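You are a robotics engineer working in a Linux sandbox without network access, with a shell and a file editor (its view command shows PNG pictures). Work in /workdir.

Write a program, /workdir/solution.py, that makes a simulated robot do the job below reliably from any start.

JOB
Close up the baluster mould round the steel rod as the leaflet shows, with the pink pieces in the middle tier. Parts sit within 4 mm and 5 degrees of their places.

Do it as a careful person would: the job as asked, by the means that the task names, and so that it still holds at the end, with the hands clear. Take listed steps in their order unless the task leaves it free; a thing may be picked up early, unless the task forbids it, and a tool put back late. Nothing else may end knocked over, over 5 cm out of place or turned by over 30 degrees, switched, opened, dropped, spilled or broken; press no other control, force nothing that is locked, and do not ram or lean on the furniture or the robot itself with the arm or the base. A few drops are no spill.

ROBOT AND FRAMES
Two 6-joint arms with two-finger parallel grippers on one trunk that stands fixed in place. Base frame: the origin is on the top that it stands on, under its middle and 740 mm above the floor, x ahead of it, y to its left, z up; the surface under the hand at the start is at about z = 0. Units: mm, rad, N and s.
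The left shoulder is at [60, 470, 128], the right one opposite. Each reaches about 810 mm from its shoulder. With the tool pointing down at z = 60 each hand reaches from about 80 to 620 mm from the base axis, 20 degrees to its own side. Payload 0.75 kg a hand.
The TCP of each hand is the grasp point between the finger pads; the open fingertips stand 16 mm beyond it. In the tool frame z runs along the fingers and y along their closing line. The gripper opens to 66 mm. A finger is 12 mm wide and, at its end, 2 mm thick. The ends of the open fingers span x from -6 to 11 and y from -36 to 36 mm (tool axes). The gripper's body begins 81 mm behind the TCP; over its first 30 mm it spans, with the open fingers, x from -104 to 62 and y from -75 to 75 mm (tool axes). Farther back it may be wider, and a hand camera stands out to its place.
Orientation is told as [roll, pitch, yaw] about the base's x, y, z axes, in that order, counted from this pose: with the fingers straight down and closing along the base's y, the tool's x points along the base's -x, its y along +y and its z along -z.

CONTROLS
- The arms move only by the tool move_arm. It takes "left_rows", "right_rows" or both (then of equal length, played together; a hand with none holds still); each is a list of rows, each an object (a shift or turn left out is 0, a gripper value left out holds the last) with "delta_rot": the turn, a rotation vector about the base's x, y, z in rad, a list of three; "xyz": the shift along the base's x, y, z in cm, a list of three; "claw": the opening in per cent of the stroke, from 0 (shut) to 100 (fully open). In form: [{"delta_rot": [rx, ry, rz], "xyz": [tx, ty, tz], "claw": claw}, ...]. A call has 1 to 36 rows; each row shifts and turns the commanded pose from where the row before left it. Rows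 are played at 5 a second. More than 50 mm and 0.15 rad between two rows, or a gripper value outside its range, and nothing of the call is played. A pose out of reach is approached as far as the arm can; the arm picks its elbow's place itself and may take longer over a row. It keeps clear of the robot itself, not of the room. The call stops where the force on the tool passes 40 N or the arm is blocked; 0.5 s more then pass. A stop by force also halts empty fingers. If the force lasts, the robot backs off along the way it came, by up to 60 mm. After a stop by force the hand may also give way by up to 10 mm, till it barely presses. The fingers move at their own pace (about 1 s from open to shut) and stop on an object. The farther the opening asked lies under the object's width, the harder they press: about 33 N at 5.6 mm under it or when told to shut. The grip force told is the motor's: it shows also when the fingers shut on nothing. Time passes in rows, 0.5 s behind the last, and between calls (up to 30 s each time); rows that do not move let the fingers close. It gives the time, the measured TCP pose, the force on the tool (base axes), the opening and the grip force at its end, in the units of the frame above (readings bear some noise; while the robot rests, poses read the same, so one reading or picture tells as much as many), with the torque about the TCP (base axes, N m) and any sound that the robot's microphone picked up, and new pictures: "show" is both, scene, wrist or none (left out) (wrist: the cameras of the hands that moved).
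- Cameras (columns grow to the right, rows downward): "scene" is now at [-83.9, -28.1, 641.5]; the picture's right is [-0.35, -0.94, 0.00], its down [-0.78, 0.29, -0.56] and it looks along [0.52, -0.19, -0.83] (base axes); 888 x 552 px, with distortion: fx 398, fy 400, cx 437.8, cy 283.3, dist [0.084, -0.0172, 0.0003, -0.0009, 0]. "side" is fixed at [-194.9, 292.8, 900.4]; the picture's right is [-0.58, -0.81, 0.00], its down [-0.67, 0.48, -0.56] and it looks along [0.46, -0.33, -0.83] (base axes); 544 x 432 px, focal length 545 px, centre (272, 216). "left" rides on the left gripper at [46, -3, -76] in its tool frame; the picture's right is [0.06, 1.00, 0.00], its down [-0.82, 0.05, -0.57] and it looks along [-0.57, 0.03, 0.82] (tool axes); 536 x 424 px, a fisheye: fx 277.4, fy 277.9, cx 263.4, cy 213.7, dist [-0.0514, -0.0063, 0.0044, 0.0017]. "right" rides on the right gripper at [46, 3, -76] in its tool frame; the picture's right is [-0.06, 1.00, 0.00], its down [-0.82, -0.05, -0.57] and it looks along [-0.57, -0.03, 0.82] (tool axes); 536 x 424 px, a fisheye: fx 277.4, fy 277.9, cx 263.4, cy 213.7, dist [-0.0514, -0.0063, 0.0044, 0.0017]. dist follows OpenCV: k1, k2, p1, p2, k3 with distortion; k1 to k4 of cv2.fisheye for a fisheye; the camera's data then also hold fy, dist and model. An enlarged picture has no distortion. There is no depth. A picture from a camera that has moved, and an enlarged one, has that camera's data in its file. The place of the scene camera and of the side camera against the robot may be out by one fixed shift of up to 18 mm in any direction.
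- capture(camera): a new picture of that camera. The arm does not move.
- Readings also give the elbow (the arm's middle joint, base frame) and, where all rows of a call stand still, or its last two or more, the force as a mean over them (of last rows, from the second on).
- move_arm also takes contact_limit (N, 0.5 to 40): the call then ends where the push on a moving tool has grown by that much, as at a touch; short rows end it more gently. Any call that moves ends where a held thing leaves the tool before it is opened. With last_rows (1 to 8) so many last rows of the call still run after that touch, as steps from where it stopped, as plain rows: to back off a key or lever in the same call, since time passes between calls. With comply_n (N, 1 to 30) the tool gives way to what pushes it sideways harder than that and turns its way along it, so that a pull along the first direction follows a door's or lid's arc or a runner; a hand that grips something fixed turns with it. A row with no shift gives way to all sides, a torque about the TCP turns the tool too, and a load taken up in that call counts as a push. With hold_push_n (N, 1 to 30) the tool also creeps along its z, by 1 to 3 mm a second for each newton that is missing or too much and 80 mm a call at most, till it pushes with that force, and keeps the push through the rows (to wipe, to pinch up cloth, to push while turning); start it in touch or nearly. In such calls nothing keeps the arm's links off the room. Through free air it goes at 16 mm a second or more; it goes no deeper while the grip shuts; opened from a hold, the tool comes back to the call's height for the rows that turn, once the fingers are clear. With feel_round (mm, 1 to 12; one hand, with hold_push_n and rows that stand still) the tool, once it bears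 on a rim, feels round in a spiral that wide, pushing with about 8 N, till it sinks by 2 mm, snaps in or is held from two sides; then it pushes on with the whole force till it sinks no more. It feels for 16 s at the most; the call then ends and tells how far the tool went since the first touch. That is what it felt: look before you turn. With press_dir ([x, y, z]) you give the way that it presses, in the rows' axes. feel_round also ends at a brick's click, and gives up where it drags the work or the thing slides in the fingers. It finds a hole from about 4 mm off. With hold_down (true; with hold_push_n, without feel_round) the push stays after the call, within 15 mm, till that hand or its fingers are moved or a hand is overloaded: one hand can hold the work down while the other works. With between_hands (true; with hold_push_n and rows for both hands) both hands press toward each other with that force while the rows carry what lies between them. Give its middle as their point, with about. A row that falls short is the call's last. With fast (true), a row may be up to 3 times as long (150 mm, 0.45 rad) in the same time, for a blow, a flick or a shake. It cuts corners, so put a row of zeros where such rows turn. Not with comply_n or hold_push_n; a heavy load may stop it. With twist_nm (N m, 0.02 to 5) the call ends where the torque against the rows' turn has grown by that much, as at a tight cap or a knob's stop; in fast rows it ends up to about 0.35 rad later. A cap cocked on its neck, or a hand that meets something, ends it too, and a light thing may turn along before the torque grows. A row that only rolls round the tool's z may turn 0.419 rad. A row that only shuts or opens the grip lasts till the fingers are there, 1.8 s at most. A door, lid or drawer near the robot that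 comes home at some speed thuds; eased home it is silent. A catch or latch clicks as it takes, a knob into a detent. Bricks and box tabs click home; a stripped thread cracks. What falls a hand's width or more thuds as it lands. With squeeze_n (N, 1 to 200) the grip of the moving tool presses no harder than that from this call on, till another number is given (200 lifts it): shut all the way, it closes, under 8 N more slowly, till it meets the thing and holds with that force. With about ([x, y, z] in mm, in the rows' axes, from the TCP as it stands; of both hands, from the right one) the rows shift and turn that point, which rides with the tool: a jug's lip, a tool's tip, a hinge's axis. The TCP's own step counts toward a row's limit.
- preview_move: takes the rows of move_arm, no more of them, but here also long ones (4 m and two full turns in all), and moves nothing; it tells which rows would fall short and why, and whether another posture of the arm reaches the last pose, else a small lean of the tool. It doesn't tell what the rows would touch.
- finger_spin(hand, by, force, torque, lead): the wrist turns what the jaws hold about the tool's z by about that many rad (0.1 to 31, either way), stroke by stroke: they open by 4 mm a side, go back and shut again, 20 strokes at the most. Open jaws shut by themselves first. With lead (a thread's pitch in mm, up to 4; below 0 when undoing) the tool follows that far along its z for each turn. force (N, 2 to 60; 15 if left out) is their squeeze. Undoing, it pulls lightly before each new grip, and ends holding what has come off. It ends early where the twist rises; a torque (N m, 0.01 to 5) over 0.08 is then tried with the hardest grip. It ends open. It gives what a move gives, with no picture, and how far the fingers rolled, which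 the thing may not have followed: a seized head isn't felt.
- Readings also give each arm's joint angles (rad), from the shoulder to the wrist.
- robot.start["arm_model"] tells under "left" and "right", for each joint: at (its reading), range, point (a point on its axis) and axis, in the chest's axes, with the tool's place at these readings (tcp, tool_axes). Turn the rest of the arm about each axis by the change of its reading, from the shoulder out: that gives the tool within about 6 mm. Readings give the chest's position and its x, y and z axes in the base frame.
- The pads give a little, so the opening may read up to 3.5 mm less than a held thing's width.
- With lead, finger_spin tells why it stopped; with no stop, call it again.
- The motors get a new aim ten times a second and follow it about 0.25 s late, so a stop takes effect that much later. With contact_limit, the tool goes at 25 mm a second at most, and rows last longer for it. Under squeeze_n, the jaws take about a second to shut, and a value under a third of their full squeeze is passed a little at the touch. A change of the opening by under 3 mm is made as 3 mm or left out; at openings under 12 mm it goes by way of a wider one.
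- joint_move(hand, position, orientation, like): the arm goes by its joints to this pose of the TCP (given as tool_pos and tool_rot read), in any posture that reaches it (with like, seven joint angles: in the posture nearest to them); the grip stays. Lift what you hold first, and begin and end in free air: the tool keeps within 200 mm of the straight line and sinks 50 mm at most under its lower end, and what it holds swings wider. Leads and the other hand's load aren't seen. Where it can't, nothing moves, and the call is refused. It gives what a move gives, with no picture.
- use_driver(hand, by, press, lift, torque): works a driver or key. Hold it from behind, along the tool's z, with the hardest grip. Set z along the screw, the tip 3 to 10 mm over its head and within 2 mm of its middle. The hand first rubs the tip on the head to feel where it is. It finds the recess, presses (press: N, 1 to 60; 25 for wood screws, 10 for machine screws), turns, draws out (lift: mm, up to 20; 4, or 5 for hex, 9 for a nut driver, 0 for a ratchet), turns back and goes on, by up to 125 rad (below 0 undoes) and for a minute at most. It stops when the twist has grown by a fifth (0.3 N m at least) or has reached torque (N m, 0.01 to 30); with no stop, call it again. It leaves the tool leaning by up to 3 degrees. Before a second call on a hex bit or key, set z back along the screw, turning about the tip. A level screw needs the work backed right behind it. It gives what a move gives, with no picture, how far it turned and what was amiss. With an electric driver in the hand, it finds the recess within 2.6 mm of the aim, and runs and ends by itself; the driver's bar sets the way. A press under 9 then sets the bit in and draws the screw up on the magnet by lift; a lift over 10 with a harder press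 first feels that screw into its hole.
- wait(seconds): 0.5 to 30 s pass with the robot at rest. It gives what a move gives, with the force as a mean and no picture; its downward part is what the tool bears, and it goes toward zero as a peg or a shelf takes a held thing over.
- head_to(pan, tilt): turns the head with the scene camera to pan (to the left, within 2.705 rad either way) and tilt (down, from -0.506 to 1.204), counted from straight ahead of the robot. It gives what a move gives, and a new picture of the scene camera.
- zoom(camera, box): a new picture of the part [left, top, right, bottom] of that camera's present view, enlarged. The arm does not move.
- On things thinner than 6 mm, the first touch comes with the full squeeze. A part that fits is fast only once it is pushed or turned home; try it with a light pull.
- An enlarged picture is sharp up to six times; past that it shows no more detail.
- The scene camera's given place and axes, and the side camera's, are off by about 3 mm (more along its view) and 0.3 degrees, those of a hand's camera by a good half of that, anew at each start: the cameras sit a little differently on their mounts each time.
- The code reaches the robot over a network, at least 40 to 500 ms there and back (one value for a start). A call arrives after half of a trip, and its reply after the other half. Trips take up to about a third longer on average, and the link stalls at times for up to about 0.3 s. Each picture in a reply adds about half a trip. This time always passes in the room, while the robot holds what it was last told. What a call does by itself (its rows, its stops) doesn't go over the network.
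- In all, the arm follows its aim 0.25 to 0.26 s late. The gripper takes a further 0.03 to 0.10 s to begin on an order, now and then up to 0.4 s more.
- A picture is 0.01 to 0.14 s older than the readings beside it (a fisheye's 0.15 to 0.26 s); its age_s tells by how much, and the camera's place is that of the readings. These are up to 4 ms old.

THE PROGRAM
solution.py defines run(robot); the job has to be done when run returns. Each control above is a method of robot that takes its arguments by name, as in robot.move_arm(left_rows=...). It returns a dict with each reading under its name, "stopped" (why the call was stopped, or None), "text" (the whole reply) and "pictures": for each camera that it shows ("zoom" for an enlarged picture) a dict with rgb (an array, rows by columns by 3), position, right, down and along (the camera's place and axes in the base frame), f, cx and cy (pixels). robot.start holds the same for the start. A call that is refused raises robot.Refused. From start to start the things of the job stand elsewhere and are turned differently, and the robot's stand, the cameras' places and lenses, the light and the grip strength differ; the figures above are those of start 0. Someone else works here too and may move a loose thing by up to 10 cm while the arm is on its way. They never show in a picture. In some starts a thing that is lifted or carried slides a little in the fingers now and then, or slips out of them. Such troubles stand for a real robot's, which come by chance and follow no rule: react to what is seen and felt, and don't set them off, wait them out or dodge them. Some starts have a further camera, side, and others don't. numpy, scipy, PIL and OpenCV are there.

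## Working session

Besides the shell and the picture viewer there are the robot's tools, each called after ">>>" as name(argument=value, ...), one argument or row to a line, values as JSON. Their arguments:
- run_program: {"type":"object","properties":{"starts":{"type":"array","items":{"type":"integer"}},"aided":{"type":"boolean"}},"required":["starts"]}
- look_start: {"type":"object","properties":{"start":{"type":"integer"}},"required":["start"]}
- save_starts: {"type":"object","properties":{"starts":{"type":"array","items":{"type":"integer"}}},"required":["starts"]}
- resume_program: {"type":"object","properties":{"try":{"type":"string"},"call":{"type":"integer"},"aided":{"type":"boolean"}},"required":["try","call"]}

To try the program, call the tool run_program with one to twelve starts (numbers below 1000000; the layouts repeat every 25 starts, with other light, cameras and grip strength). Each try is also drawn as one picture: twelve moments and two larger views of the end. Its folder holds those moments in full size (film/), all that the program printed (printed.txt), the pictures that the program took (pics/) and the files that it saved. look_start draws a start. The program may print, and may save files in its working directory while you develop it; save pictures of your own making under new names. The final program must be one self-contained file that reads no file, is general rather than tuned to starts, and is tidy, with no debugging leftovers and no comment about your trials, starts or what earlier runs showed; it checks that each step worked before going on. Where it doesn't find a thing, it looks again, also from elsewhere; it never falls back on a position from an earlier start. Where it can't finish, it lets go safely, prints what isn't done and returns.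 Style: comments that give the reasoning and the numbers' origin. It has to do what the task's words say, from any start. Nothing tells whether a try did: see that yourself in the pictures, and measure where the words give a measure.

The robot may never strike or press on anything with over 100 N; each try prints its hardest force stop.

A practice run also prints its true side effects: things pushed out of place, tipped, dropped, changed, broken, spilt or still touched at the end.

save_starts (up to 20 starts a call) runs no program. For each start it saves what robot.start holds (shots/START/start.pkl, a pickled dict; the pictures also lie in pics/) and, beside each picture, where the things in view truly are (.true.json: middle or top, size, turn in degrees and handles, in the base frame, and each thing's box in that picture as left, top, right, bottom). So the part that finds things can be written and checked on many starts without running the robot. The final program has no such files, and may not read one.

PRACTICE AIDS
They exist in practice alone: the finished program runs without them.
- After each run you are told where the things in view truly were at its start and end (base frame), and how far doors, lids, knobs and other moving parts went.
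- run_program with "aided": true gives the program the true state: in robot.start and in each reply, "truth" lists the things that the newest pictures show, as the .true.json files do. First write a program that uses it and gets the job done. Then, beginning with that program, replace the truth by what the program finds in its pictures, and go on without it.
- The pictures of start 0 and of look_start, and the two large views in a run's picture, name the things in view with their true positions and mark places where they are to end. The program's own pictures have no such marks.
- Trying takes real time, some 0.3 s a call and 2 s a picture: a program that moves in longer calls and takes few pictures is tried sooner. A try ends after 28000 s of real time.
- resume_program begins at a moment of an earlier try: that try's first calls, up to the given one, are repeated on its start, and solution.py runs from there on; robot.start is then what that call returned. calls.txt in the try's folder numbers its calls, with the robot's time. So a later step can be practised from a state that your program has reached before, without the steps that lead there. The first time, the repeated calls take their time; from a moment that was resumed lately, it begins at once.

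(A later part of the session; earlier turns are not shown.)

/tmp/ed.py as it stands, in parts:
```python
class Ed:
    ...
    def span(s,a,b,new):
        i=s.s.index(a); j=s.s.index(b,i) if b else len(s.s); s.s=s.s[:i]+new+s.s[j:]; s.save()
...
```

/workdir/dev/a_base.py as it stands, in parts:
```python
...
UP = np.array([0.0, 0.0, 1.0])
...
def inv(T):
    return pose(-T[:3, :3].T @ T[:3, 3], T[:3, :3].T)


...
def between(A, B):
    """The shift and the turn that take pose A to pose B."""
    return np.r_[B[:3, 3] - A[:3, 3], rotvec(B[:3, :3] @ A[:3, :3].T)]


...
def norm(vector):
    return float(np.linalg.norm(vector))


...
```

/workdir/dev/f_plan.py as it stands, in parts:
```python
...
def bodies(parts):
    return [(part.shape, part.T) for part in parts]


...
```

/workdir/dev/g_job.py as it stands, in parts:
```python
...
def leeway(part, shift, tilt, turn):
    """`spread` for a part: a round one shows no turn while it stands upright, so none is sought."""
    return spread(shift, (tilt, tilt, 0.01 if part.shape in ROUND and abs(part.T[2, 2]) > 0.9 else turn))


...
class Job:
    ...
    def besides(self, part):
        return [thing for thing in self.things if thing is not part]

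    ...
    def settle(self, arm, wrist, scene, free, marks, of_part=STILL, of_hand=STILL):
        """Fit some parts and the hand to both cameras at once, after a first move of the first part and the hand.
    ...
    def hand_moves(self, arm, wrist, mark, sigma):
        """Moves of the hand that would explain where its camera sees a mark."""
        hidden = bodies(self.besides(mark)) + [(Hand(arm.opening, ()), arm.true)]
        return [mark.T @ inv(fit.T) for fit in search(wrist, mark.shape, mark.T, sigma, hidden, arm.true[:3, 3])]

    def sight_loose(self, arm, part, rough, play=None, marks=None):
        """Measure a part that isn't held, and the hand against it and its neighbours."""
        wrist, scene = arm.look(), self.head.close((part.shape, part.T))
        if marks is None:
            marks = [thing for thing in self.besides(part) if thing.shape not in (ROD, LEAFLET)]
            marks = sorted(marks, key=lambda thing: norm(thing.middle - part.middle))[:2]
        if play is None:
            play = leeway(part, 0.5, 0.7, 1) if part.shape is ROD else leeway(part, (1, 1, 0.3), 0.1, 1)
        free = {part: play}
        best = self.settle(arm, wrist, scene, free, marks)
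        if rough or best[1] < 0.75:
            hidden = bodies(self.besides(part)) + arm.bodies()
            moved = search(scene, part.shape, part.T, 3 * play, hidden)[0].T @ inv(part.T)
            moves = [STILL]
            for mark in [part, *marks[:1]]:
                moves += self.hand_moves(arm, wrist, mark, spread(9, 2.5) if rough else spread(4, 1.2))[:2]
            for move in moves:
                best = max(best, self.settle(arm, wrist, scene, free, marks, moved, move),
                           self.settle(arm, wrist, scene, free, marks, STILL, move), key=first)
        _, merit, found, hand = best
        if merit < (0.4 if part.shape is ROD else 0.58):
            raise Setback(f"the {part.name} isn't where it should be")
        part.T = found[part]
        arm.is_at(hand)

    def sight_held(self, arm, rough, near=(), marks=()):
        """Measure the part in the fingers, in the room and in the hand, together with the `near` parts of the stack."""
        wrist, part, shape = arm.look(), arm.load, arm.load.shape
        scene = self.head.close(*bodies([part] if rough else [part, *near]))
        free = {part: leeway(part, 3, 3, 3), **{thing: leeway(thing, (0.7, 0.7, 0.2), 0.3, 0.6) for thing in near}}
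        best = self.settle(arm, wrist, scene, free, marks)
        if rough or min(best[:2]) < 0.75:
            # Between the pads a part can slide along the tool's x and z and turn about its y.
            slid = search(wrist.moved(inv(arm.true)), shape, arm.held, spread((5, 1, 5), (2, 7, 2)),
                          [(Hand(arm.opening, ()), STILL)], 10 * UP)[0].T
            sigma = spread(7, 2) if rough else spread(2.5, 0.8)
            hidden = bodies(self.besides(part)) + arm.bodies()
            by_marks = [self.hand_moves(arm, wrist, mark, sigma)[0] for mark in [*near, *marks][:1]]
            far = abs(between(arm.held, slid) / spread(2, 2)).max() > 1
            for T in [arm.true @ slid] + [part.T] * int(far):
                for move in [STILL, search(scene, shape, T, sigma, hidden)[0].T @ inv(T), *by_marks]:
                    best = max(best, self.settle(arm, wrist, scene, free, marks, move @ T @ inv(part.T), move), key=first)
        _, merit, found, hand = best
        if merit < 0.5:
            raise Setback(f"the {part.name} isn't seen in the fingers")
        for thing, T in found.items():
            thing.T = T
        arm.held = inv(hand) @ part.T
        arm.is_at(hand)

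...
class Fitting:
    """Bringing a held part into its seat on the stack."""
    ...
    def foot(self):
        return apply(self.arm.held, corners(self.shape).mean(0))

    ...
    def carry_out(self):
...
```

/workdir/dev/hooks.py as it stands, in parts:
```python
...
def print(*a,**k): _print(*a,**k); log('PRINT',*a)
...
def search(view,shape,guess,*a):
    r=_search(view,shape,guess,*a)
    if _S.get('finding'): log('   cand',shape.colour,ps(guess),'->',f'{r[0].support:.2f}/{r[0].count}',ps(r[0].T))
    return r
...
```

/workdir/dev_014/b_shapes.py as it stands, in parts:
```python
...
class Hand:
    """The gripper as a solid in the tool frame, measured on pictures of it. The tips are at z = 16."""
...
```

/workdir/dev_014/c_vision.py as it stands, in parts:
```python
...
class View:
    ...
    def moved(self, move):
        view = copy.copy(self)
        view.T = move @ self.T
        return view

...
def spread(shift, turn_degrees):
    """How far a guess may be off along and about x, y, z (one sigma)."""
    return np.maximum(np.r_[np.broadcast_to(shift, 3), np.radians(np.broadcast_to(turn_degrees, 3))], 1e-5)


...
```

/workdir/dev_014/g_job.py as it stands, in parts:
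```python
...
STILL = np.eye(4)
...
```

```bash
cd /workdir; cat dev/hooks.py dev/sig.py dev/t2.py dev/t3.py; cat dev/ed.txt dev/replay.txt dev/t_plan.txt mont.sh
```

```text
# ---- development hooks
from PIL import Image
import warnings; warnings.simplefilter('ignore')
import time as _time, pickle, traceback
_REC=open('rec.pkl','wb')
np.set_printoptions(precision=1,suppress=True,linewidth=200)
def ps(T): return f"{T[:3,3]} r{np.degrees(Rotation.from_matrix(T[:3,:3]).as_euler('ZYX')[::-1])}"
def dd(A,B): return between(A,B)*[1,1,1,57.3,57.3,57.3]
_LOG=open('log.txt','w'); _N=[0]; _J=[None]; _S={'settles':[],'fit':None,'plan':None,'fits':None}
def log(*a): _print(f"[{_N[0]} t{max(a_.reply['time_s'] for a_ in _J[0].arms):.0f}]" if _J[0] else '',*a,file=_LOG,flush=True)
_print=print
def print(*a,**k): _print(*a,**k); log('PRINT',*a)
def overlay(view,items,others):
    im=view.rgb.copy()
    for shape,T in items:
        e=Edges(view,shape,T,[o for o in others+items if o[1] is not T],apply(T,shape.middle))
        if not len(e.pixels): continue
        off,st=e.peaks(4); ok=(st*np.exp(-.5*off**2)).max(1)>0.4
        for p,o in zip(e.pixels,ok): cv2.circle(im,tuple(np.round(p*16).astype(int)),9,(0,255,0) if o else (255,0,0),-1,cv2.LINE_AA,4)
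    return im
def wrapm(cls,name):
    def deco(f):
        old=getattr(cls,name); setattr(cls,name,lambda self,*a,**k: f(old,self,*a,**k))
    return deco
_T0=_time.time(); CAP=4500
class Capped(Exception): pass
class Counting:
    def __init__(s,r): s._r=r; s.start=r.start; s.Refused=r.Refused
    def __getattr__(s,n):
        f=getattr(s._r,n)
        def g(**k):
            if _time.time()-_T0>CAP: raise Capped()
            _N[0]+=1; r=f(**k)
            if n in('move_arm','wait'): pickle.dump((_N[0],n,k,{a:b for a,b in r.items() if a not in('pictures',)},[a.command for a in _J[0].arms]),_REC); _REC.flush()
            if r.get('sound'): log('SOUND',r['sound'])
            return r
        return g
SHAPES=dict(WHITE=WHITE,PINK=PINK,FRAME=FRAME,PLATE=PLATE,BASE=BASE,SPOUT=SPOUT,ROD=ROD,HOLDER=HOLDER,LEAFLET=LEAFLET)
class _P(pickle.Pickler):
    def persistent_id(s,o):
        if isinstance(o,Counting): return 'robot'
        if isinstance(o,Shape): return next(k for k,v in SHAPES.items() if v is o)
def _flat(o): return {k:v for k,v in o.__dict__.items()}
def checkpoint(job,extra=None):
    """state as plain data"""
    nm=lambda p:(p.name,next(k for k,v in SHAPES.items() if v is p.shape),p.T)
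    strip=lambda pic:{k:(v[:,:,:]*0 if k=='rgb' else v) for k,v in pic.items()}
    d=dict(n=_N[0],lists={k:[nm(p) for p in getattr(job,k)] for k in('others','loose','stack')},extra=extra,
           head=dict(frame=job.head.frame,home=job.head.home,angles=job.head.angles,grey=job.head.grey,picture=strip(job.head.picture),first=strip(job.head.first)),
           arms=[dict(fr=_flat(a.friction),chain=_flat(a.chain),load=job.loose.index(a.load) if a.load else None,own={k:({x:y for x,y in v.items() if x!='pictures'} if k=='reply' else v) for k,v in a.__dict__.items() if k not in('robot','chain','friction','load')}) for a in job.arms])
    import gzip; pickle.dump(d,gzip.open(f'cp{_N[0]:04d}.gz','wb',1))
def restore(robot,path):
    import gzip; d=pickle.load(gzip.open(path)); job=object.__new__(Job); r=Counting(robot); _N[0]=d['n']
    def mk(c,a): o=object.__new__(c); o.__dict__.update(a); return o
    job.head=mk(Head,dict(d['head'],robot=r)); job.arms=[mk(Arm,dict(a['own'],robot=r,chain=mk(Chain,a['chain']),friction=mk(Friction,a['fr']))) for a in d['arms']]
    for k,v in d['lists'].items(): setattr(job,k,[Part(n,SHAPES[s],T) for n,s,T in v])
    for a,x in zip(job.arms,d['arms']): a.load=None if x['load'] is None else job.loose[x['load']]
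    job.plan=None; _J[0]=job; return job,d['extra']
@wrapm(Job,'__init__')
def _(old,self,robot): old(self,Counting(robot)); _J[0]=self
@wrapm(Job,'take_stock')
def _(old,self,*a):
    try: old(self,*a)
    finally: log('STOCK',' | '.join(f"{t.name} {t.T[:3,3]} {np.degrees(yaw_of(t.T)):.0f}"+(f" TILT {t.T[2,:3]}" if tilt_of(t.T)>2 and t.shape is not LEAFLET else '') for t in self.others+self.loose+self.stack[:1]))
@wrapm(Job,'choose')
def _(old,self,step,failed):
    checkpoint(self); t0=_time.process_time(); r=old(self,step,failed); log(f'  choose {_time.process_time()-t0:.1f}s'); return r
@wrapm(Job,'rehearse')
def _(old,self,plan):
    r=old(self,plan)
    if not r: log('  REHEARSE failed',plan.arm.side,f'{plan.cost:.1f}')
    return r
@wrapm(Job,'trace')
def _(old,self,part):
    old(self,part); log('TRACE',part.name,'stack' if part in self.stack else 'loose' if part in self.loose else 'lost',ps(part.T))
@wrapm(Job,'still_there')
def _(old,self,part):
    _S['fits']=None; r=old(self,part); f=_S['fits']
    if f and (not r or f[0].support<0.68): log('  there?',part.name,r,f'{f[0].support:.2f}/{f[0].count}')
    return r
_refine=refine
def refine(*a,**k): r=_refine(*a,**k); _S['fits']=r[1]; return r
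@wrapm(Job,'settle')
def _(old,self,arm,wrist,scene,free,marks,*a):
    r=old(self,arm,wrist,scene,free,marks,*a); _S['settles'].append((r,wrist,scene,list(free),list(marks),_S['fits'],arm.true,{t:t.T for t in self.things})); return r
def _sight(old,self,arm,*a,**k):
    _S['settles']=[]; t0=_time.process_time(); part=a[0] if isinstance(a[0],Part) else arm.load
    try: return old(self,arm,*a,**k)
    finally:
      if _S['settles']:
        (merit,own,found,hand),wrist,scene,free,marks,fits,before,poses=max(_S['settles'],key=lambda s:s[0][0]); T=found[part]; cpu=_time.process_time()-t0
        B=lambda ts:[(t.shape,found.get(t,poses[t])) for t in ts]
        a=overlay(scene,B(free),B([t for t in poses if t not in free])+arm.bodies(hand,arm.opening))
        b=overlay(wrist.moved(hand@inv(before)),B(free+marks),B([t for t in poses if t not in free+marks])+[(Hand(arm.opening,()),hand)])
        o=np.zeros((max(a.shape[0],b.shape[0]),a.shape[1]+b.shape[1],3),np.uint8); o[:a.shape[0],:a.shape[1]]=a; o[:b.shape[0],a.shape[1]:]=b
        Image.fromarray(o).save(f'o{_N[0]:04d}.jpg',quality=85)
        p=_S['plan']; F=_S['fit']; extra=''
        if arm.load:
            extra=f"in{dd(p.grasp,inv(T)@hand)}"
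            if F is not None:
                S=F.seat()@F.turn; f=corners(part.shape).mean(0); extra+=f" OFF{apply(T,f)-apply(S,f)}{dd(S,T)[3:]}"+''.join(f" n{(found[t]-poses[t])[:2,3]}" for t in free[1:])
        elif F is not None: S=F.seat()@p.turn; f=corners(part.shape).mean(0); extra=f'REST{apply(T,f)-apply(S,f)}{dd(S,T)[3:]}'
        elif p is not None: extra=f"off{dd(T@p.grasp,hand)} moved{dd(poses[part],T)[[0,1,5]]}"
        log(f"  see x{len(_S['settles'])} {cpu:.1f}s m{merit:.2f}",' '.join(f'{f.support*100:.0f}/{f.count}' for f in fits),'dh',dd(before,hand),extra)
wrapm(Job,'sight_loose')(_sight); wrapm(Job,'sight_held')(_sight)
@wrapm(Arm,'move')
def _(old,self,true,*a,**k):
    n=_N[0]; r=old(self,true,*a,**k); log('  move',_N[0]-n,np.round(self.miss(true,k.get('point',(0,0,16))),1)); return r
@wrapm(Arm,'wriggle')
def _(old,self,true,sway,point):
    r=old(self,true,sway,point); F=_S['fit']; S=F.seat()@F.turn; f=apply(S,corners(F.shape).mean(0))
    log(f'  wrig {sway:.1f} aim',apply(true,point)-f,'got',apply(self.true,point)-f,dd(true,self.true)[3:],'F',np.round(self.reply[self.side+'_ft_force'])); return r
@wrapm(Arm,'grip')
def _(old,self,*a,**k): old(self,*a,**k); log('  grip',self.opening)
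@wrapm(Job,'travel')
def _(old,self,arm,goal,*a,**k):
    old(self,arm,goal,*a,**k); log('  travel',arm.side,'miss',dd(arm.chain.forward(goal),arm.read)[:3],'q',np.round(arm.q,2).tolist())
@wrapm(Job,'pick')
def _(old,self,plan):
    _S['plan']=plan; _S['fit']=None; G=plan.grasp
    log('PICK' if plan.step else f'SHIFT to {ps(plan.seat)}',plan.part.name,plan.arm.side,f"lean{np.degrees(np.arccos(-G[2,2])):.0f}{'u' if G[2,0]>0 else 'd'} cost{plan.cost:.1f}",ps(plan.start),'entry',plan.entry); old(self,plan)
@wrapm(Fitting,'carry_out')
def _(old,self):
    p=self.plan; job=self.job; _S['fit']=self; _S['plan']=p
    checkpoint(job,dict(arm=job.arms.index(p.arm),part=job.loose.index(p.part),rest=(p.grasp,p.start,p.seat,p.turn,p.entry))); log('PLACE',self.step.name)
    try: old(self)
    finally: _S['fit']=None
    f=corners(self.shape).mean(0); S=job.seat(self.step)@p.turn
    log('PLACED',self.step.name,apply(p.part.T,f)-apply(S,f),dd(S,p.part.T)[3:])
_search=search
def search(view,shape,guess,*a):
    r=_search(view,shape,guess,*a)
    if _S.get('finding'): log('   cand',shape.colour,ps(guess),'->',f'{r[0].support:.2f}/{r[0].count}',ps(r[0].T))
    return r
@wrapm(Job,'find')
def _(old,self,*a,**k):
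    _S['finding']=True
    try: return old(self,*a,**k)
    finally: _S['finding']=False
_run=run
def run(robot):
    t0=_time.time()
    try: _run(robot)
    except Capped: pass
    except Exception as e: log(traceback.format_exc()); _print('CRASH',repr(e)[:200])
    finally: print('left',len(_J[0].steps_left),'calls',_N[0],'real',round(_time.time()-t0),'cpu',round(_time.process_time()))

_SIG={0: (325.5, 140.0, 236.2), 1: (282.1, 67.9, 270.7), 2: (333.7, 119.1, 235.2), 3: (339.2, 103.2, 235.1), 4: (432.0, 388.7, 236.2), 5: (344.1, 238.3, 236.9), 6: (342.4, 92.2, 234.5), 7: (337.7, 108.6, 236.4), 8: (320.9, 269.1, 285.9), 9: (326.0, 139.8, 236.2), 10: (326.9, 136.7, 235.7), 11: (359.7, 214.2, 236.7), 12: (296.2, 296.3, 303.1)}
def which(robot): return min(_SIG,key=lambda n:norm(np.subtract(_SIG[n],robot.start["left_tool_pos"])))


# ---- practice: open the fingers in mid-carry, to exercise the recovery
_D={'todo':None,'now':None}
@wrapm(Fitting,'carry_out')
def _(old,self):
    if _D['todo'] is None: _D['todo']=dict(DROPS[which(self.job.head.robot)])
    _D['now']=_D['todo'].pop(STEPS.index(self.step),None); old(self)
@wrapm(Arm,'send')
def _(old,self,rows,command,**o):
    f=_D['now']
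    if f is not None and self.load and len(rows)>3:
        if f>1: _D['now']=f-1
        else:
            _D['now']=None; k=int(f*max(len(rows)-5,0)); rows=[dict(r) for r in rows]+[{}]*min(5,36-len(rows)); rows[k]['claw']=min(100,claw(self.opening+14)); rows[min(k+4,len(rows)-1)]['claw']=0
            print('DROP',self.load.name,'at',np.round(self.read[:3,3]+10*np.sum([r.get('xyz',[0,0,0]) for r in rows[:k+1]],0)))
    return old(self,rows,command,**o)
DROPS={1:{0:.35,4:.3,7:.6,10:.4},2:{1:.5,3:.5,5:.15,8:.3,9:.4},4:{2:.3,4:.7,6:.3,8:.8,10:.7},6:{0:.7,2:.75,5:.5,7:.2,9:.7}}


# ---- practice: ways of letting the rod go
@wrapm(Fitting,'set_upright')
def _(old,self):
    arm,job,part=self.arm,self.job,self.part; out=[]
    def lean():
        arm.load=None; job.sight_loose(arm,part,False,leeway(part,1.3,2,1.2),self.marks[:3]); return part.T[:3,2]@arm.true[:3,1]*57.3,tilt_of(part.T)
    for i in range(15):
        old(self); t0=tilt_of(part.T); z=part.T[2,3]-10; arm.relax(); arm.load=None; m=i%3; w=arm.opening
        if m==1:
            arm.send([{'claw':0},{},{}],arm.command,squeeze_n=2); o=arm.opening; arm.grip(w+20); arm.send([{}],arm.command,squeeze_n=200)
        elif m==2:
            arm.grip(w+3.5); o=arm.opening; arm.send([{}]*5,arm.command); arm.grip(w+20)
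        else: arm.grip(w+20); o=0
        a,t=lean(); s=f'm{m} z{z:.1f} o{o} {t0:.1f}->{t:.1f}({a:.1f})'
        if t>1.0:
            arm.grip(9.5); o=arm.opening; arm.send([{}]*4,arm.command); arm.grip(w+20); a,t=lean(); s+=f' cage{o} {t:.1f}({a:.1f})'
        out.append(s); log('REL',s)
        arm.grip(0); arm.load,arm.held,arm.width=part,inv(arm.true)@part.T,arm.opening; self.look()
    old(self); del STEPS[1:]
class Ed:
    def __init__(s,p): s.p='/workdir/dev/'+p; s.s=open(s.p).read()
    def rep(s,a,b):
        assert s.s.count(a)==1,(s.s.count(a),a); s.s=s.s.replace(a,b); s.save()
    def span(s,a,b,new):
        i=s.s.index(a); j=s.s.index(b,i) if b else len(s.s); s.s=s.s[:i]+new+s.s[j:]; s.save()
    def save(s): open(s.p,'w').write(s.s)
# replay(run, first call): a robot that gives the recorded replies; state(run, cp): the job at a checkpoint
exec(open('/workdir/dev/idlib.txt').read())
import os,gzip
def pictures(run):
    R={r[0]:r for r in recs(run+'/rec.pkl')}; files=sorted((f[:-4] for f in glob.glob(run+'/pics/*.png') if not os.path.basename(f).startswith('000')),key=lambda f:int(os.path.basename(f).split('_')[0]))
    P={}
    for l in open(run+'/calls.txt'):
        k,name=int(l.split()[0]),l.split()[3]
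        if name in('zoom','capture','head_to') or (k in R and R[k][2].get('show')): P[k]=files.pop(0) if files else None
    return R,P
class Replay:
    Refused=RuntimeError
    def __init__(s,run,k):
        s.R,s.P=pictures(run); s.k=k; pic=lambda n:load(f'{run}/pics/000_{n}')
        s.start=dict(FakeRobot(int(run.split('start')[1])%25).start)
    def __getattr__(s,name):
        def f(**a):
            s.k+=1; rep=dict(s.R[s.k][3]) if s.k in s.R else {}
            if s.k in s.P: rep['pictures']={s.P[s.k].split('_')[-1]:load(s.P[s.k])}
            return rep
        return f
def state(run,cp,hooks='/workdir/dev/hooks.py'):
    run=glob.glob('/workdir/runs/'+run)[0]; os.makedirs('/tmp/rp',exist_ok=True); os.chdir('/tmp/rp')
    if 'restore' not in globals(): exec(open(hooks).read(),globals())
    job,extra=restore(Replay(run,cp),f'{run}/cp{cp:04d}.gz')
    if extra:
        part=job.loose[extra['part']]; plan=Plan(0,job.arms[extra['arm']],part,HANDLING[part.shape],*extra['rest'],job.steps_left[0]); return job,plan
    return job,None
exec(open('/workdir/dev/tools.py').read()); exec(open('/workdir/dev/layouts.py').read())
def desc(p):
    G=p.start@p.grasp; lean=np.degrees(np.arccos(-G[2,2])); up=G[2,0]>0
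    return f"{'' if p.step else 'SH'}{p.arm.side[0]}{lean:.0f}{'u' if up else 'd'}:{p.cost:.1f}"
def mkjob(n):
    things=layout(n); r=FakeRobot(n); job=Job(r)
    for a in job.arms: a.q=PARKED.copy(); a.can_follow=lambda p:True
    job.stack=[things[-1]]; job.others=[t for t in things if t.shape in(HOLDER,LEAFLET)]; job.loose=[t for t in things[:-1] if t not in job.others]
    return job
if __name__=='__main__':
  for n in map(int,sys.argv[1:]):
    job=mkjob(n); out=[]; t0=time.time()
    for st in STEPS:
        try: P=job.choose(st,[]); out.append(desc(P)); p=P.part
        except Setback as e: out.append('NONE'); p=[p for p in job.loose if p.shape is st.shape][0]
        p.T=job.seat(st); job.seated(p)
    print(n,round(time.time()-t0),' '.join(out))
#!/bin/bash
# mont.sh run n1 n2 ... : stack overlays
d=$1; shift
python3 - "$d" "$@" <<'P'
import sys,glob
from PIL import Image, ImageDraw
d=glob.glob('/workdir/runs/'+sys.argv[1]+'*')[0]
ims=[]
for n in sys.argv[2:]:
    im=Image.open(f'{d}/o{int(n):04d}.jpg'); ImageDraw.Draw(im).text((5,5),n,fill=(255,255,0)); ims.append(im)
cols=1 if len(ims)<=2 else 2; w=max(i.width for i in ims); h=max(i.height for i in ims)
o=Image.new('RGB',(w*cols,h*((len(ims)+cols-1)//cols)))
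for k,i in enumerate(ims): o.paste(i,(w*(k%cols),h*(k//cols)))
if cols==2: o=o.resize((o.width*2//3,o.height*2//3),Image.LANCZOS)
o.save('/workdir/v/t.jpg',quality=90)
P
```

```bash
cd /workdir; for r in 017_start2 017_start3 017_start4; do echo == $r; grep -n "PLACE\|REL\|PRINT" runs/$r/log.txt | head -30 | cut -c1-110; grep "OFF" runs/$r/log.txt | awk '{print}' | cut -c1-200 | grep -n "x[2-9]" | head -8; done; cat dev/tools.py | head -30
```

```text
== 017_start2
25:[42 t55] PLACE rod
38:[65 t96] REL m0 z-0.5 o0 0.4->0.2(-0.4)
43:[74 t105] REL m1 z-0.4 o7.7 0.2->0.2(0.0)
49:[83 t115] REL m2 z-0.4 o10.9 0.3->0.2(0.0)
57:[95 t129] REL m0 z-0.4 o0 0.3->1.7(1.8) cage9.8 2.8(-2.6)
66:[107 t145] PRINT setback: the rod isn't seen in the fingers
71:[121 t154] PLACE rod
85:[147 t209] PRINT setback: stopped in row 10 (left hand): the force on the tool passed its limit at 40 N (th
91:[167 t238] PRINT setback: stopped in row 10 (left hand): the force on the tool passed its limit at 40 N (th
96:[184 t262] PRINT setback: stopped in row 8 (left hand): the force on the tool passed its limit at 40 N (the
101:[202 t288] PRINT setback: stopped in row 7 (left hand): the force on the tool passed its limit at 40 N (th
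106:[219 t310] PRINT setback: stopped in row 6 (left hand): the force on the tool passed its limit at 40 N (th
111:[236 t333] PRINT setback: stopped in row 6 (left hand): the force on the tool passed its limit at 40 N (th
116:[253 t355] PRINT setback: stopped in row 6 (left hand): the force on the tool passed its limit at 40 N (th
120:[258 t370] PRINT not done: rod, far half of tier 1, near half of tier 1, lower frame, far half of tier 2, 
121:[258 t370] PRINT left 11 calls 258 real 663 cpu 60
1:[45 t62]   see x7 1.5s m0.81 85/165 71/204 94/180 dh [-3.6 -5.4  4.3 -4.4  2.   0.4] in[-2.1  1.6 -1.5  0.3 -0.7  0.4] OFF[-6.4 -7.3 67.8][-2.1  0.9 -0.5]
4:[61 t90]   see x7 1.6s m0.83 84/132 77/172 91/335 dh [-0.1  0.5 -0.5  0.1 -0.2  0. ] in[-0.7  1.1  0.9 -0.1 -0.2  0.2] OFF[-0.1 -0.  -0.5][0.3 0.3 0.2]
8:[98 t133]   see x7 1.4s m0.71 35/120 79/177 90/341 dh [-0.2  0.1  0.   0.  -0.1  0. ] in[ 0.3 -1.6 -3.5  3.8  0.6 -0.6] OFF[ 1.5 -0.2  2.7][-1.5 -3.7  0.1]
9:[101 t137]   see x7 1.3s m0.79 84/155 64/182 90/333 dh [-0.3 -0.2 -0.  -0.  -0.   0.1] in[ -0.9   1.3 -17.7   0.7   0.4  -0.1] OFF[-0.  -0.1 19.1][ 1.1  2.1 -0.9]
10:[104 t141]   see x7 1.5s m0.78 84/136 63/194 90/331 dh [ 0.5  0.1 -0.   0.1 -0.   0.1] in[ -0.8   1.5 -18.   -0.8   1.8  -0.2] OFF[ 0.1 -0.1 16.9][1.1 0.9 0.6]
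11:[107 t145]   see x4 1.1s m0.65 87/133 19/187 90/329 dh [-0.1  0.  -0.5  0.2 -0.   0.1] in[ -2.9   1.7 -16.9  -1.6   1.4  -0.1] OFF[-0.5 -1.1 15.5][-1.   1.5  0.6]
12:[124 t166]   see x4 1.1s m0.77 82/154 63/204 88/276 dh [ 1.  -1.5  0.2  0.3  0.7 -0.5] in[ -1.8   1.2 -19.1  -0.1   2.9  -0.6] OFF[ 3.4  2.2 48.3][ 1.8 -0.6 -0.3]
13:[129 t172]   see x7 1.5s m0.64 86/153 23/204 86/287 dh [-0.4  1.1 -0.5 -0.2 -0.2  0.3] in[ -3.1   1.3 -23.3  -0.2   5.3  -0.3] OFF[-0.4  0.4 40.6][ 1.  -2.  -0.5]
== 017_start3
26:[42 t54] PLACE rod
37:[59 t88] REL m0 z1.2 o0 0.6->0.5(-0.3)
47:[76 t104] REL m1 z1.3 o7.5 0.5->1.5(-0.3) cage9.3 1.9(1.0)
55:[88 t116] REL m2 z-1.5 o10.8 0.5->0.4(0.4)
60:[95 t123] REL m0 z1.2 o0 0.5->0.4(0.5)
65:[104 t132] REL m1 z1.3 o7.8 0.6->0.5(0.1)
74:[118 t148] REL m2 z1.5 o9.9 0.5->2.0(2.4) cage9.6 0.4(0.0)
79:[125 t156] REL m0 z1.2 o0 0.8->0.3(0.3)
86:[137 t167] REL m1 z1.1 o7.8 0.2->0.4(0.7)
92:[146 t176] REL m2 z1.1 o9.9 0.7->0.4(0.8)
99:[156 t186] REL m0 z0.9 o0 0.5->0.3(1.0)
104:[165 t194] REL m1 z0.5 o7.8 0.7->0.4(1.5)
110:[174 t204] REL m2 z0.3 o9.9 0.6->0.3(1.6)
115:[181 t210] REL m0 z-0.1 o0 0.8->0.6(1.3)
122:[193 t222] REL m1 z0.0 o7.8 0.5->0.4(1.9)
128:[202 t231] REL m2 z-0.6 o9.9 0.3->0.3(2.2)
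134:[210 t241] PLACED rod [0.3 0.  0.2] [ 0.3 -0.2 -0. ]
137:[224 t248] PRINT the mould is closed
138:[224 t248] PRINT left 0 calls 224 real 425 cpu 26
1:[45 t60]   see x4 1.2s m0.86 88/164 85/212 90/210 dh [-2.1  0.6 -2.4 -2.3  0.7 -0.2] in[ 0.8 -1.7 -2.8 -0.1  0.3 -0.4] OFF[ 1.5 -1.1 59.4][ 0.4 -0.7  0.3]
== 017_start4
27:[45 t56] PLACE rod
39:[63 t91] REL m0 z0.7 o0 0.1->0.3(0.4)
44:[72 t101] REL m1 z-0.1 o7.8 0.2->0.2(0.4)
50:[81 t111] REL m2 z-0.1 o10.1 0.4->0.3(0.3)
55:[88 t120] REL m0 z13.6 o0 0.5->0.2(0.4)
60:[97 t132] REL m1 z1.1 o7.8 0.7->0.1(0.6)
69:[111 t150] REL m2 z13.3 o10.1 0.7->1.6(2.8) cage10.1 0.9(0.7)
83:[132 t184] REL m0 z22.2 o0 2.1->3.0(3.0) cage8.8 2.6(3.6)
94:[150 t205] REL m1 z11.7 o8.2 1.4->0.3(2.2)
102:[162 t221] REL m2 z-1.4 o9.9 0.7->0.1(1.8)
107:[169 t230] REL m0 z-1.6 o0 0.4->0.0(2.2)
110:[174 t237] PRINT setback: stopped in row 3 (left hand): the held thing left the tool; the commanded pose i
125:[207 t287] PLACE rod
137:[224 t316] REL m0 z0.2 o0 0.7->0.1(-0.8)
142:[233 t327] REL m1 z-2.0 o7.8 0.4->0.2(-1.3)
150:[245 t341] REL m2 z-1.0 o9.9 0.1->0.1(-2.0)
158:[257 t355] REL m0 z-2.4 o0 0.2->1.9(-0.4) cage10.1 0.5(-2.5)
170:[277 t380] REL m1 z3.0 o7.8 0.1->2.0(-0.5) cage9.4 2.4(-4.9)
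178:[289 t397] REL m2 z-0.6 o10.1 0.7->0.9(-2.6)
185:[299 t408] REL m0 z6.8 o0 0.6->0.0(-4.1)
190:[308 t418] REL m1 z7.1 o7.8 0.7->0.0(-4.5)
201:[325 t440] REL m2 z-0.7 o10.9 0.0->1.2(-5.9) cage9.9 1.3(-6.6)
208:[335 t451] REL m0 z0.2 o0 0.5->0.0(-5.5)
216:[349 t467] REL m1 z-1.3 o8.2 0.3->1.9(-2.2) cage10.3 0.0(-5.2)
222:[358 t479] REL m2 z-1.3 o10.3 0.0->0.0(-5.4)
227:[365 t486] REL m0 z-1.3 o0 0.0->0.0(-5.0)
232:[374 t497] REL m1 z-1.2 o8.4 0.0->0.6(-3.5)
241:[388 t515] REL m2 z-1.2 o10.3 0.0->1.1(-1.7) cage10.3 0.0(-4.5)
247:[396 t527] PLACED rod [ 1.  -0.  -0.1] [-1.1 -0.6 -0. ]
250:[411 t538] PRINT the mould is closed
1:[48 t64]   see x7 1.6s m0.87 90/168 90/206 87/216 dh [-4.1 -2.3 -3.2 -3.  -1.1  0.9] in[-1.2  1.  -4.8  0.1  0.2  0.6] OFF[-1.5 -3.1 59.8][-1.2 -1.8 -0.2]
7:[84 t115]   see x7 1.2s m0.82 91/142 69/182 90/308 dh [-0.   0.1  0.  -0.1 -0.   0. ] in[  0.5   0.9 -10.8  -1.3   2.    0.6] OFF[-0.  -0.2 13.6][ 0.3  0.4 -1.1]
8:[91 t124]   see x7 1.2s m0.85 91/138 82/168 89/302 dh [-0.9  0.2  0.2 -0.1 -0.4  0.2] in[ 1.4  1.1  2.4 -1.6  2.1  1. ] OFF[-0.3 -0.1  1.1][ 0.6  0.4 -1.1]
9:[100 t135]   see x7 1.3s m0.81 91/143 67/194 90/304 dh [-0.1  0.3  0.4 -0.1 -0.2  0.1] in[ 1.7  1.  -8.1 -1.3  2.   1.1] OFF[-0.  -0.2 13.3][ 0.4  0.5 -1.5]
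10:[114 t155]   see x7 1.6s m0.82 91/147 69/190 89/303 dh [ 0.9 -0.6 -0.1  0.2  0.4 -0.3] in[ 1.8  1.3 -9.9 -2.2  2.3  2.5] OFF[-0.  -0.2 16.3][ 0.7  1.  -2.9]
11:[117 t160]   see x7 1.4s m0.81 88/149 72/199 89/303 dh [-0.6 -0.2  0.1 -0.1  0.1 -0. ] in[  2.3   1.7 -10.5  -3.1   5.6   2.5] OFF[-0.  -0.1 16.6][ 2.  -0.9  0.3]
12:[120 t164]   see x7 1.3s m0.80 87/164 67/215 89/297 dh [-0.1 -0.5 -0.2  0.2  0.4 -0.3] in[  2.2   1.5 -17.3  -3.8   9.3   2.1] OFF[ 0.1 -0.4 22.4][ 2.  -0.3  0.8]
13:[123 t169]   see x7 1.5s m0.79 86/165 68/213 87/295 dh [-0.7 -0.2 -0.5  0.1  0.1 -0.2] in[  1.9   1.5 -22.   -5.1  12.6   1.9] OFF[ 0.1 -0.3 22.2][ 2.  -0.3  0.8]
import sys,json,glob,time
from PIL import Image
for f in sorted(glob.glob('/workdir/dev/[a-z]_*.py')): exec(compile(open(f).read(),f,'exec'))
np.set_printoptions(precision=2,suppress=True,linewidth=200)
def load(path):
    c=json.load(open(path+'.json')); c={k:(np.array(v) if isinstance(v,list) else v) for k,v in c.items()}
    c['rgb']=np.array(Image.open(path+'.png').convert('RGB')); return c
def draw(view,items,others=(),k=1,gamma=1.0):
    im=(255*(view.rgb/255.)**gamma).astype(np.uint8)
    im=cv2.resize(im,None,fx=k,fy=k,interpolation=cv2.INTER_CUBIC)
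    for shape,T in items:
        e=Edges(view,shape,T,[o for o in list(others)+list(items) if o[1] is not T],apply(T,shape.middle))
        if not len(e.pixels): continue
        off,st=e.peaks(4); ok=(st*np.exp(-.5*off**2)).max(1)>0.4
        for p,o in zip(e.pixels,ok): cv2.circle(im,tuple(np.round(((p+.5)*k-.5)*16).astype(int)),16,(0,255,0) if o else (255,0,0),-1,cv2.LINE_AA,4)
    return im
def sheet(ims,path,cols=2,scale=1):
    h=max(i.shape[0] for i in ims); w=max(i.shape[1] for i in ims); rows=(len(ims)+cols-1)//cols
    o=np.zeros((h*rows,w*cols,3),np.uint8)
    for k,i in enumerate(ims): o[h*(k//cols):h*(k//cols)+i.shape[0],w*(k%cols):w*(k%cols)+i.shape[1]]=i
    if scale!=1: o=cv2.resize(o,None,fx=scale,fy=scale,interpolation=cv2.INTER_AREA)
    Image.fromarray(o).save(path)
def ps(T): return f"{T[:3,3]} rot{np.degrees(Rotation.from_matrix(T[:3,:3]).as_euler('ZYX')[::-1])}"
```

```bash
cd /workdir; cat > /tmp/e1.py <<'EOF'
exec(open('/workdir/dev/ed.txt').read())
e=Ed('g_job.py')
e.span('''        best = self.settle(arm, wrist, scene, free, marks)
        if rough or min(best[:2]) < 0.75:''','''        _, merit, found, hand = best
        if merit < 0.5:''','''
        def worth(trial):
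            """Long slides have to be well borne out: the rim of the rod's hole looks just like its foot."""
            merit, _, found, hand = trial
            return merit - 0.002 * norm((inv(found[part]) @ hand - inv(arm.held))[:3, 3])

        best = self.settle(arm, wrist, scene, free, marks)
        if rough or min(best[:2]) < 0.75:
            # Between the pads a part can slide along the tool's x and z and turn about its y.
            around = [] if rough else [(other, inv(arm.true) @ T) for other, T in bodies(self.besides(part))]
            slid = search(wrist.moved(inv(arm.true)), shape, arm.held, spread((5, 1, 5), (2, 7, 2)),
                          around + [(Hand(arm.opening, ()), STILL)], 10 * UP)[0].T
            sigma = spread(7, 2) if rough else spread(2.5, 0.8)
            hidden = bodies(self.besides(part)) + arm.bodies()
            by_marks = [self.hand_moves(arm, wrist, mark, sigma)[0] for mark in [*near, *marks][:1]]
            far = abs(between(arm.held, slid) / spread(2, 2)).max() > 1
            for T in [arm.true @ slid] + [part.T] * int(far):
                for move in [STILL, search(scene, shape, T, sigma, hidden)[0].T @ inv(T), *by_marks]:
                    best = max(best, self.settle(arm, wrist, scene, free, marks, move @ T @ inv(part.T), move), key=worth)
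''')
e.rep('''        free = {part: leeway(part, 3, 3, 3), **{thing: leeway(thing, (0.7, 0.7, 0.2), 0.3, 0.6) for thing in near}}
''','''        free = {part: leeway(part, 3, 3, 3), **{thing: leeway(thing, (0.7, 0.7, 0.2), 0.3, 0.6) for thing in near}}
''')
EOF
python3 /tmp/e1.py
cat > /tmp/r1.py <<'EOF'
exec(open('/workdir/dev/tools.py').read()); exec(open('/workdir/dev/replay.txt').read())
import sys
run,cp=sys.argv[1],int(sys.argv[2])
job,plan=state(run,cp)
exec(open('/workdir/dev/t3.py').read())
job.plan=plan
class Stop(Exception): pass
_s=Job.sight_held
def sh(self,*a,**k):
    if _N[0]>int(sys.argv[3]): raise Stop
    return _s(self,*a,**k)
Job.sight_held=sh
try: Fitting(job,plan).carry_out()
except Exception as e: print(repr(e))
EOF
for a in "017_start2 42 101" "017_start4 45 84"; do python3 /tmp/r1.py $a; grep OFF /tmp/rp/log.txt | tail -3 | cut -c1-200; done
```

```text
Stop()
[86 t118]   see x1 0.1s m0.84 84/135 80/175 90/338 dh [-0.   0.   0.1  0.  -0.  -0.1] in[-0.6  1.2  0.6  0.  -0.1 -0.4] OFF[-0.2  0.  -0.4][-0.3 -0.2 -0. ]
[98 t133]   see x7 2.0s m0.84 84/131 83/170 90/342 dh [-0.3  0.1  0.1  0.1 -0.1  0. ] in[-0.9  1.5 -0.   0.2 -0.8  0.1] OFF[-0.5  0.1 -0.5][-0.9  0.1 -0.6]
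[101 t137]   see x4 1.4s m0.82 85/139 74/174 90/333 dh [-0.3 -0.1 -0.1 -0.1  0.1  0.1] in[-0.9  1.3 -0.4  0.7  0.5  0.1] OFF[-0.6  0.2  1.8][ 1.1  2.1 -1.1]
Stop()
[66 t94]   see x1 0.1s m0.84 89/140 76/175 90/307 dh [ 0.3 -0.1 -0.2  0.   0.1 -0.1] in[ 0.6  0.8  0.4 -0.7  1.8 -0.3] OFF[ 0.  -0.2 -0.1][ 0.2  0.1 -0.1]
[75 t104]   see x1 0.1s m0.85 89/140 81/177 90/307 dh [-0.  -0.1  0.   0.  -0.  -0. ] in[ 0.7  1.   1.6 -1.   2.  -0.4] OFF[ 0.  -0.1 -0.1][ 0.4  0.2 -0.1]
[84 t115]   see x7 2.0s m0.85 91/142 79/176 90/306 dh [ 0.1  0.1  0.  -0.1  0.   0. ] in[ 0.5  0.8  3.1 -1.3  2.  -0.3] OFF[-0.1 -0.1 -0.3][ 0.3  0.5 -0.2]
```

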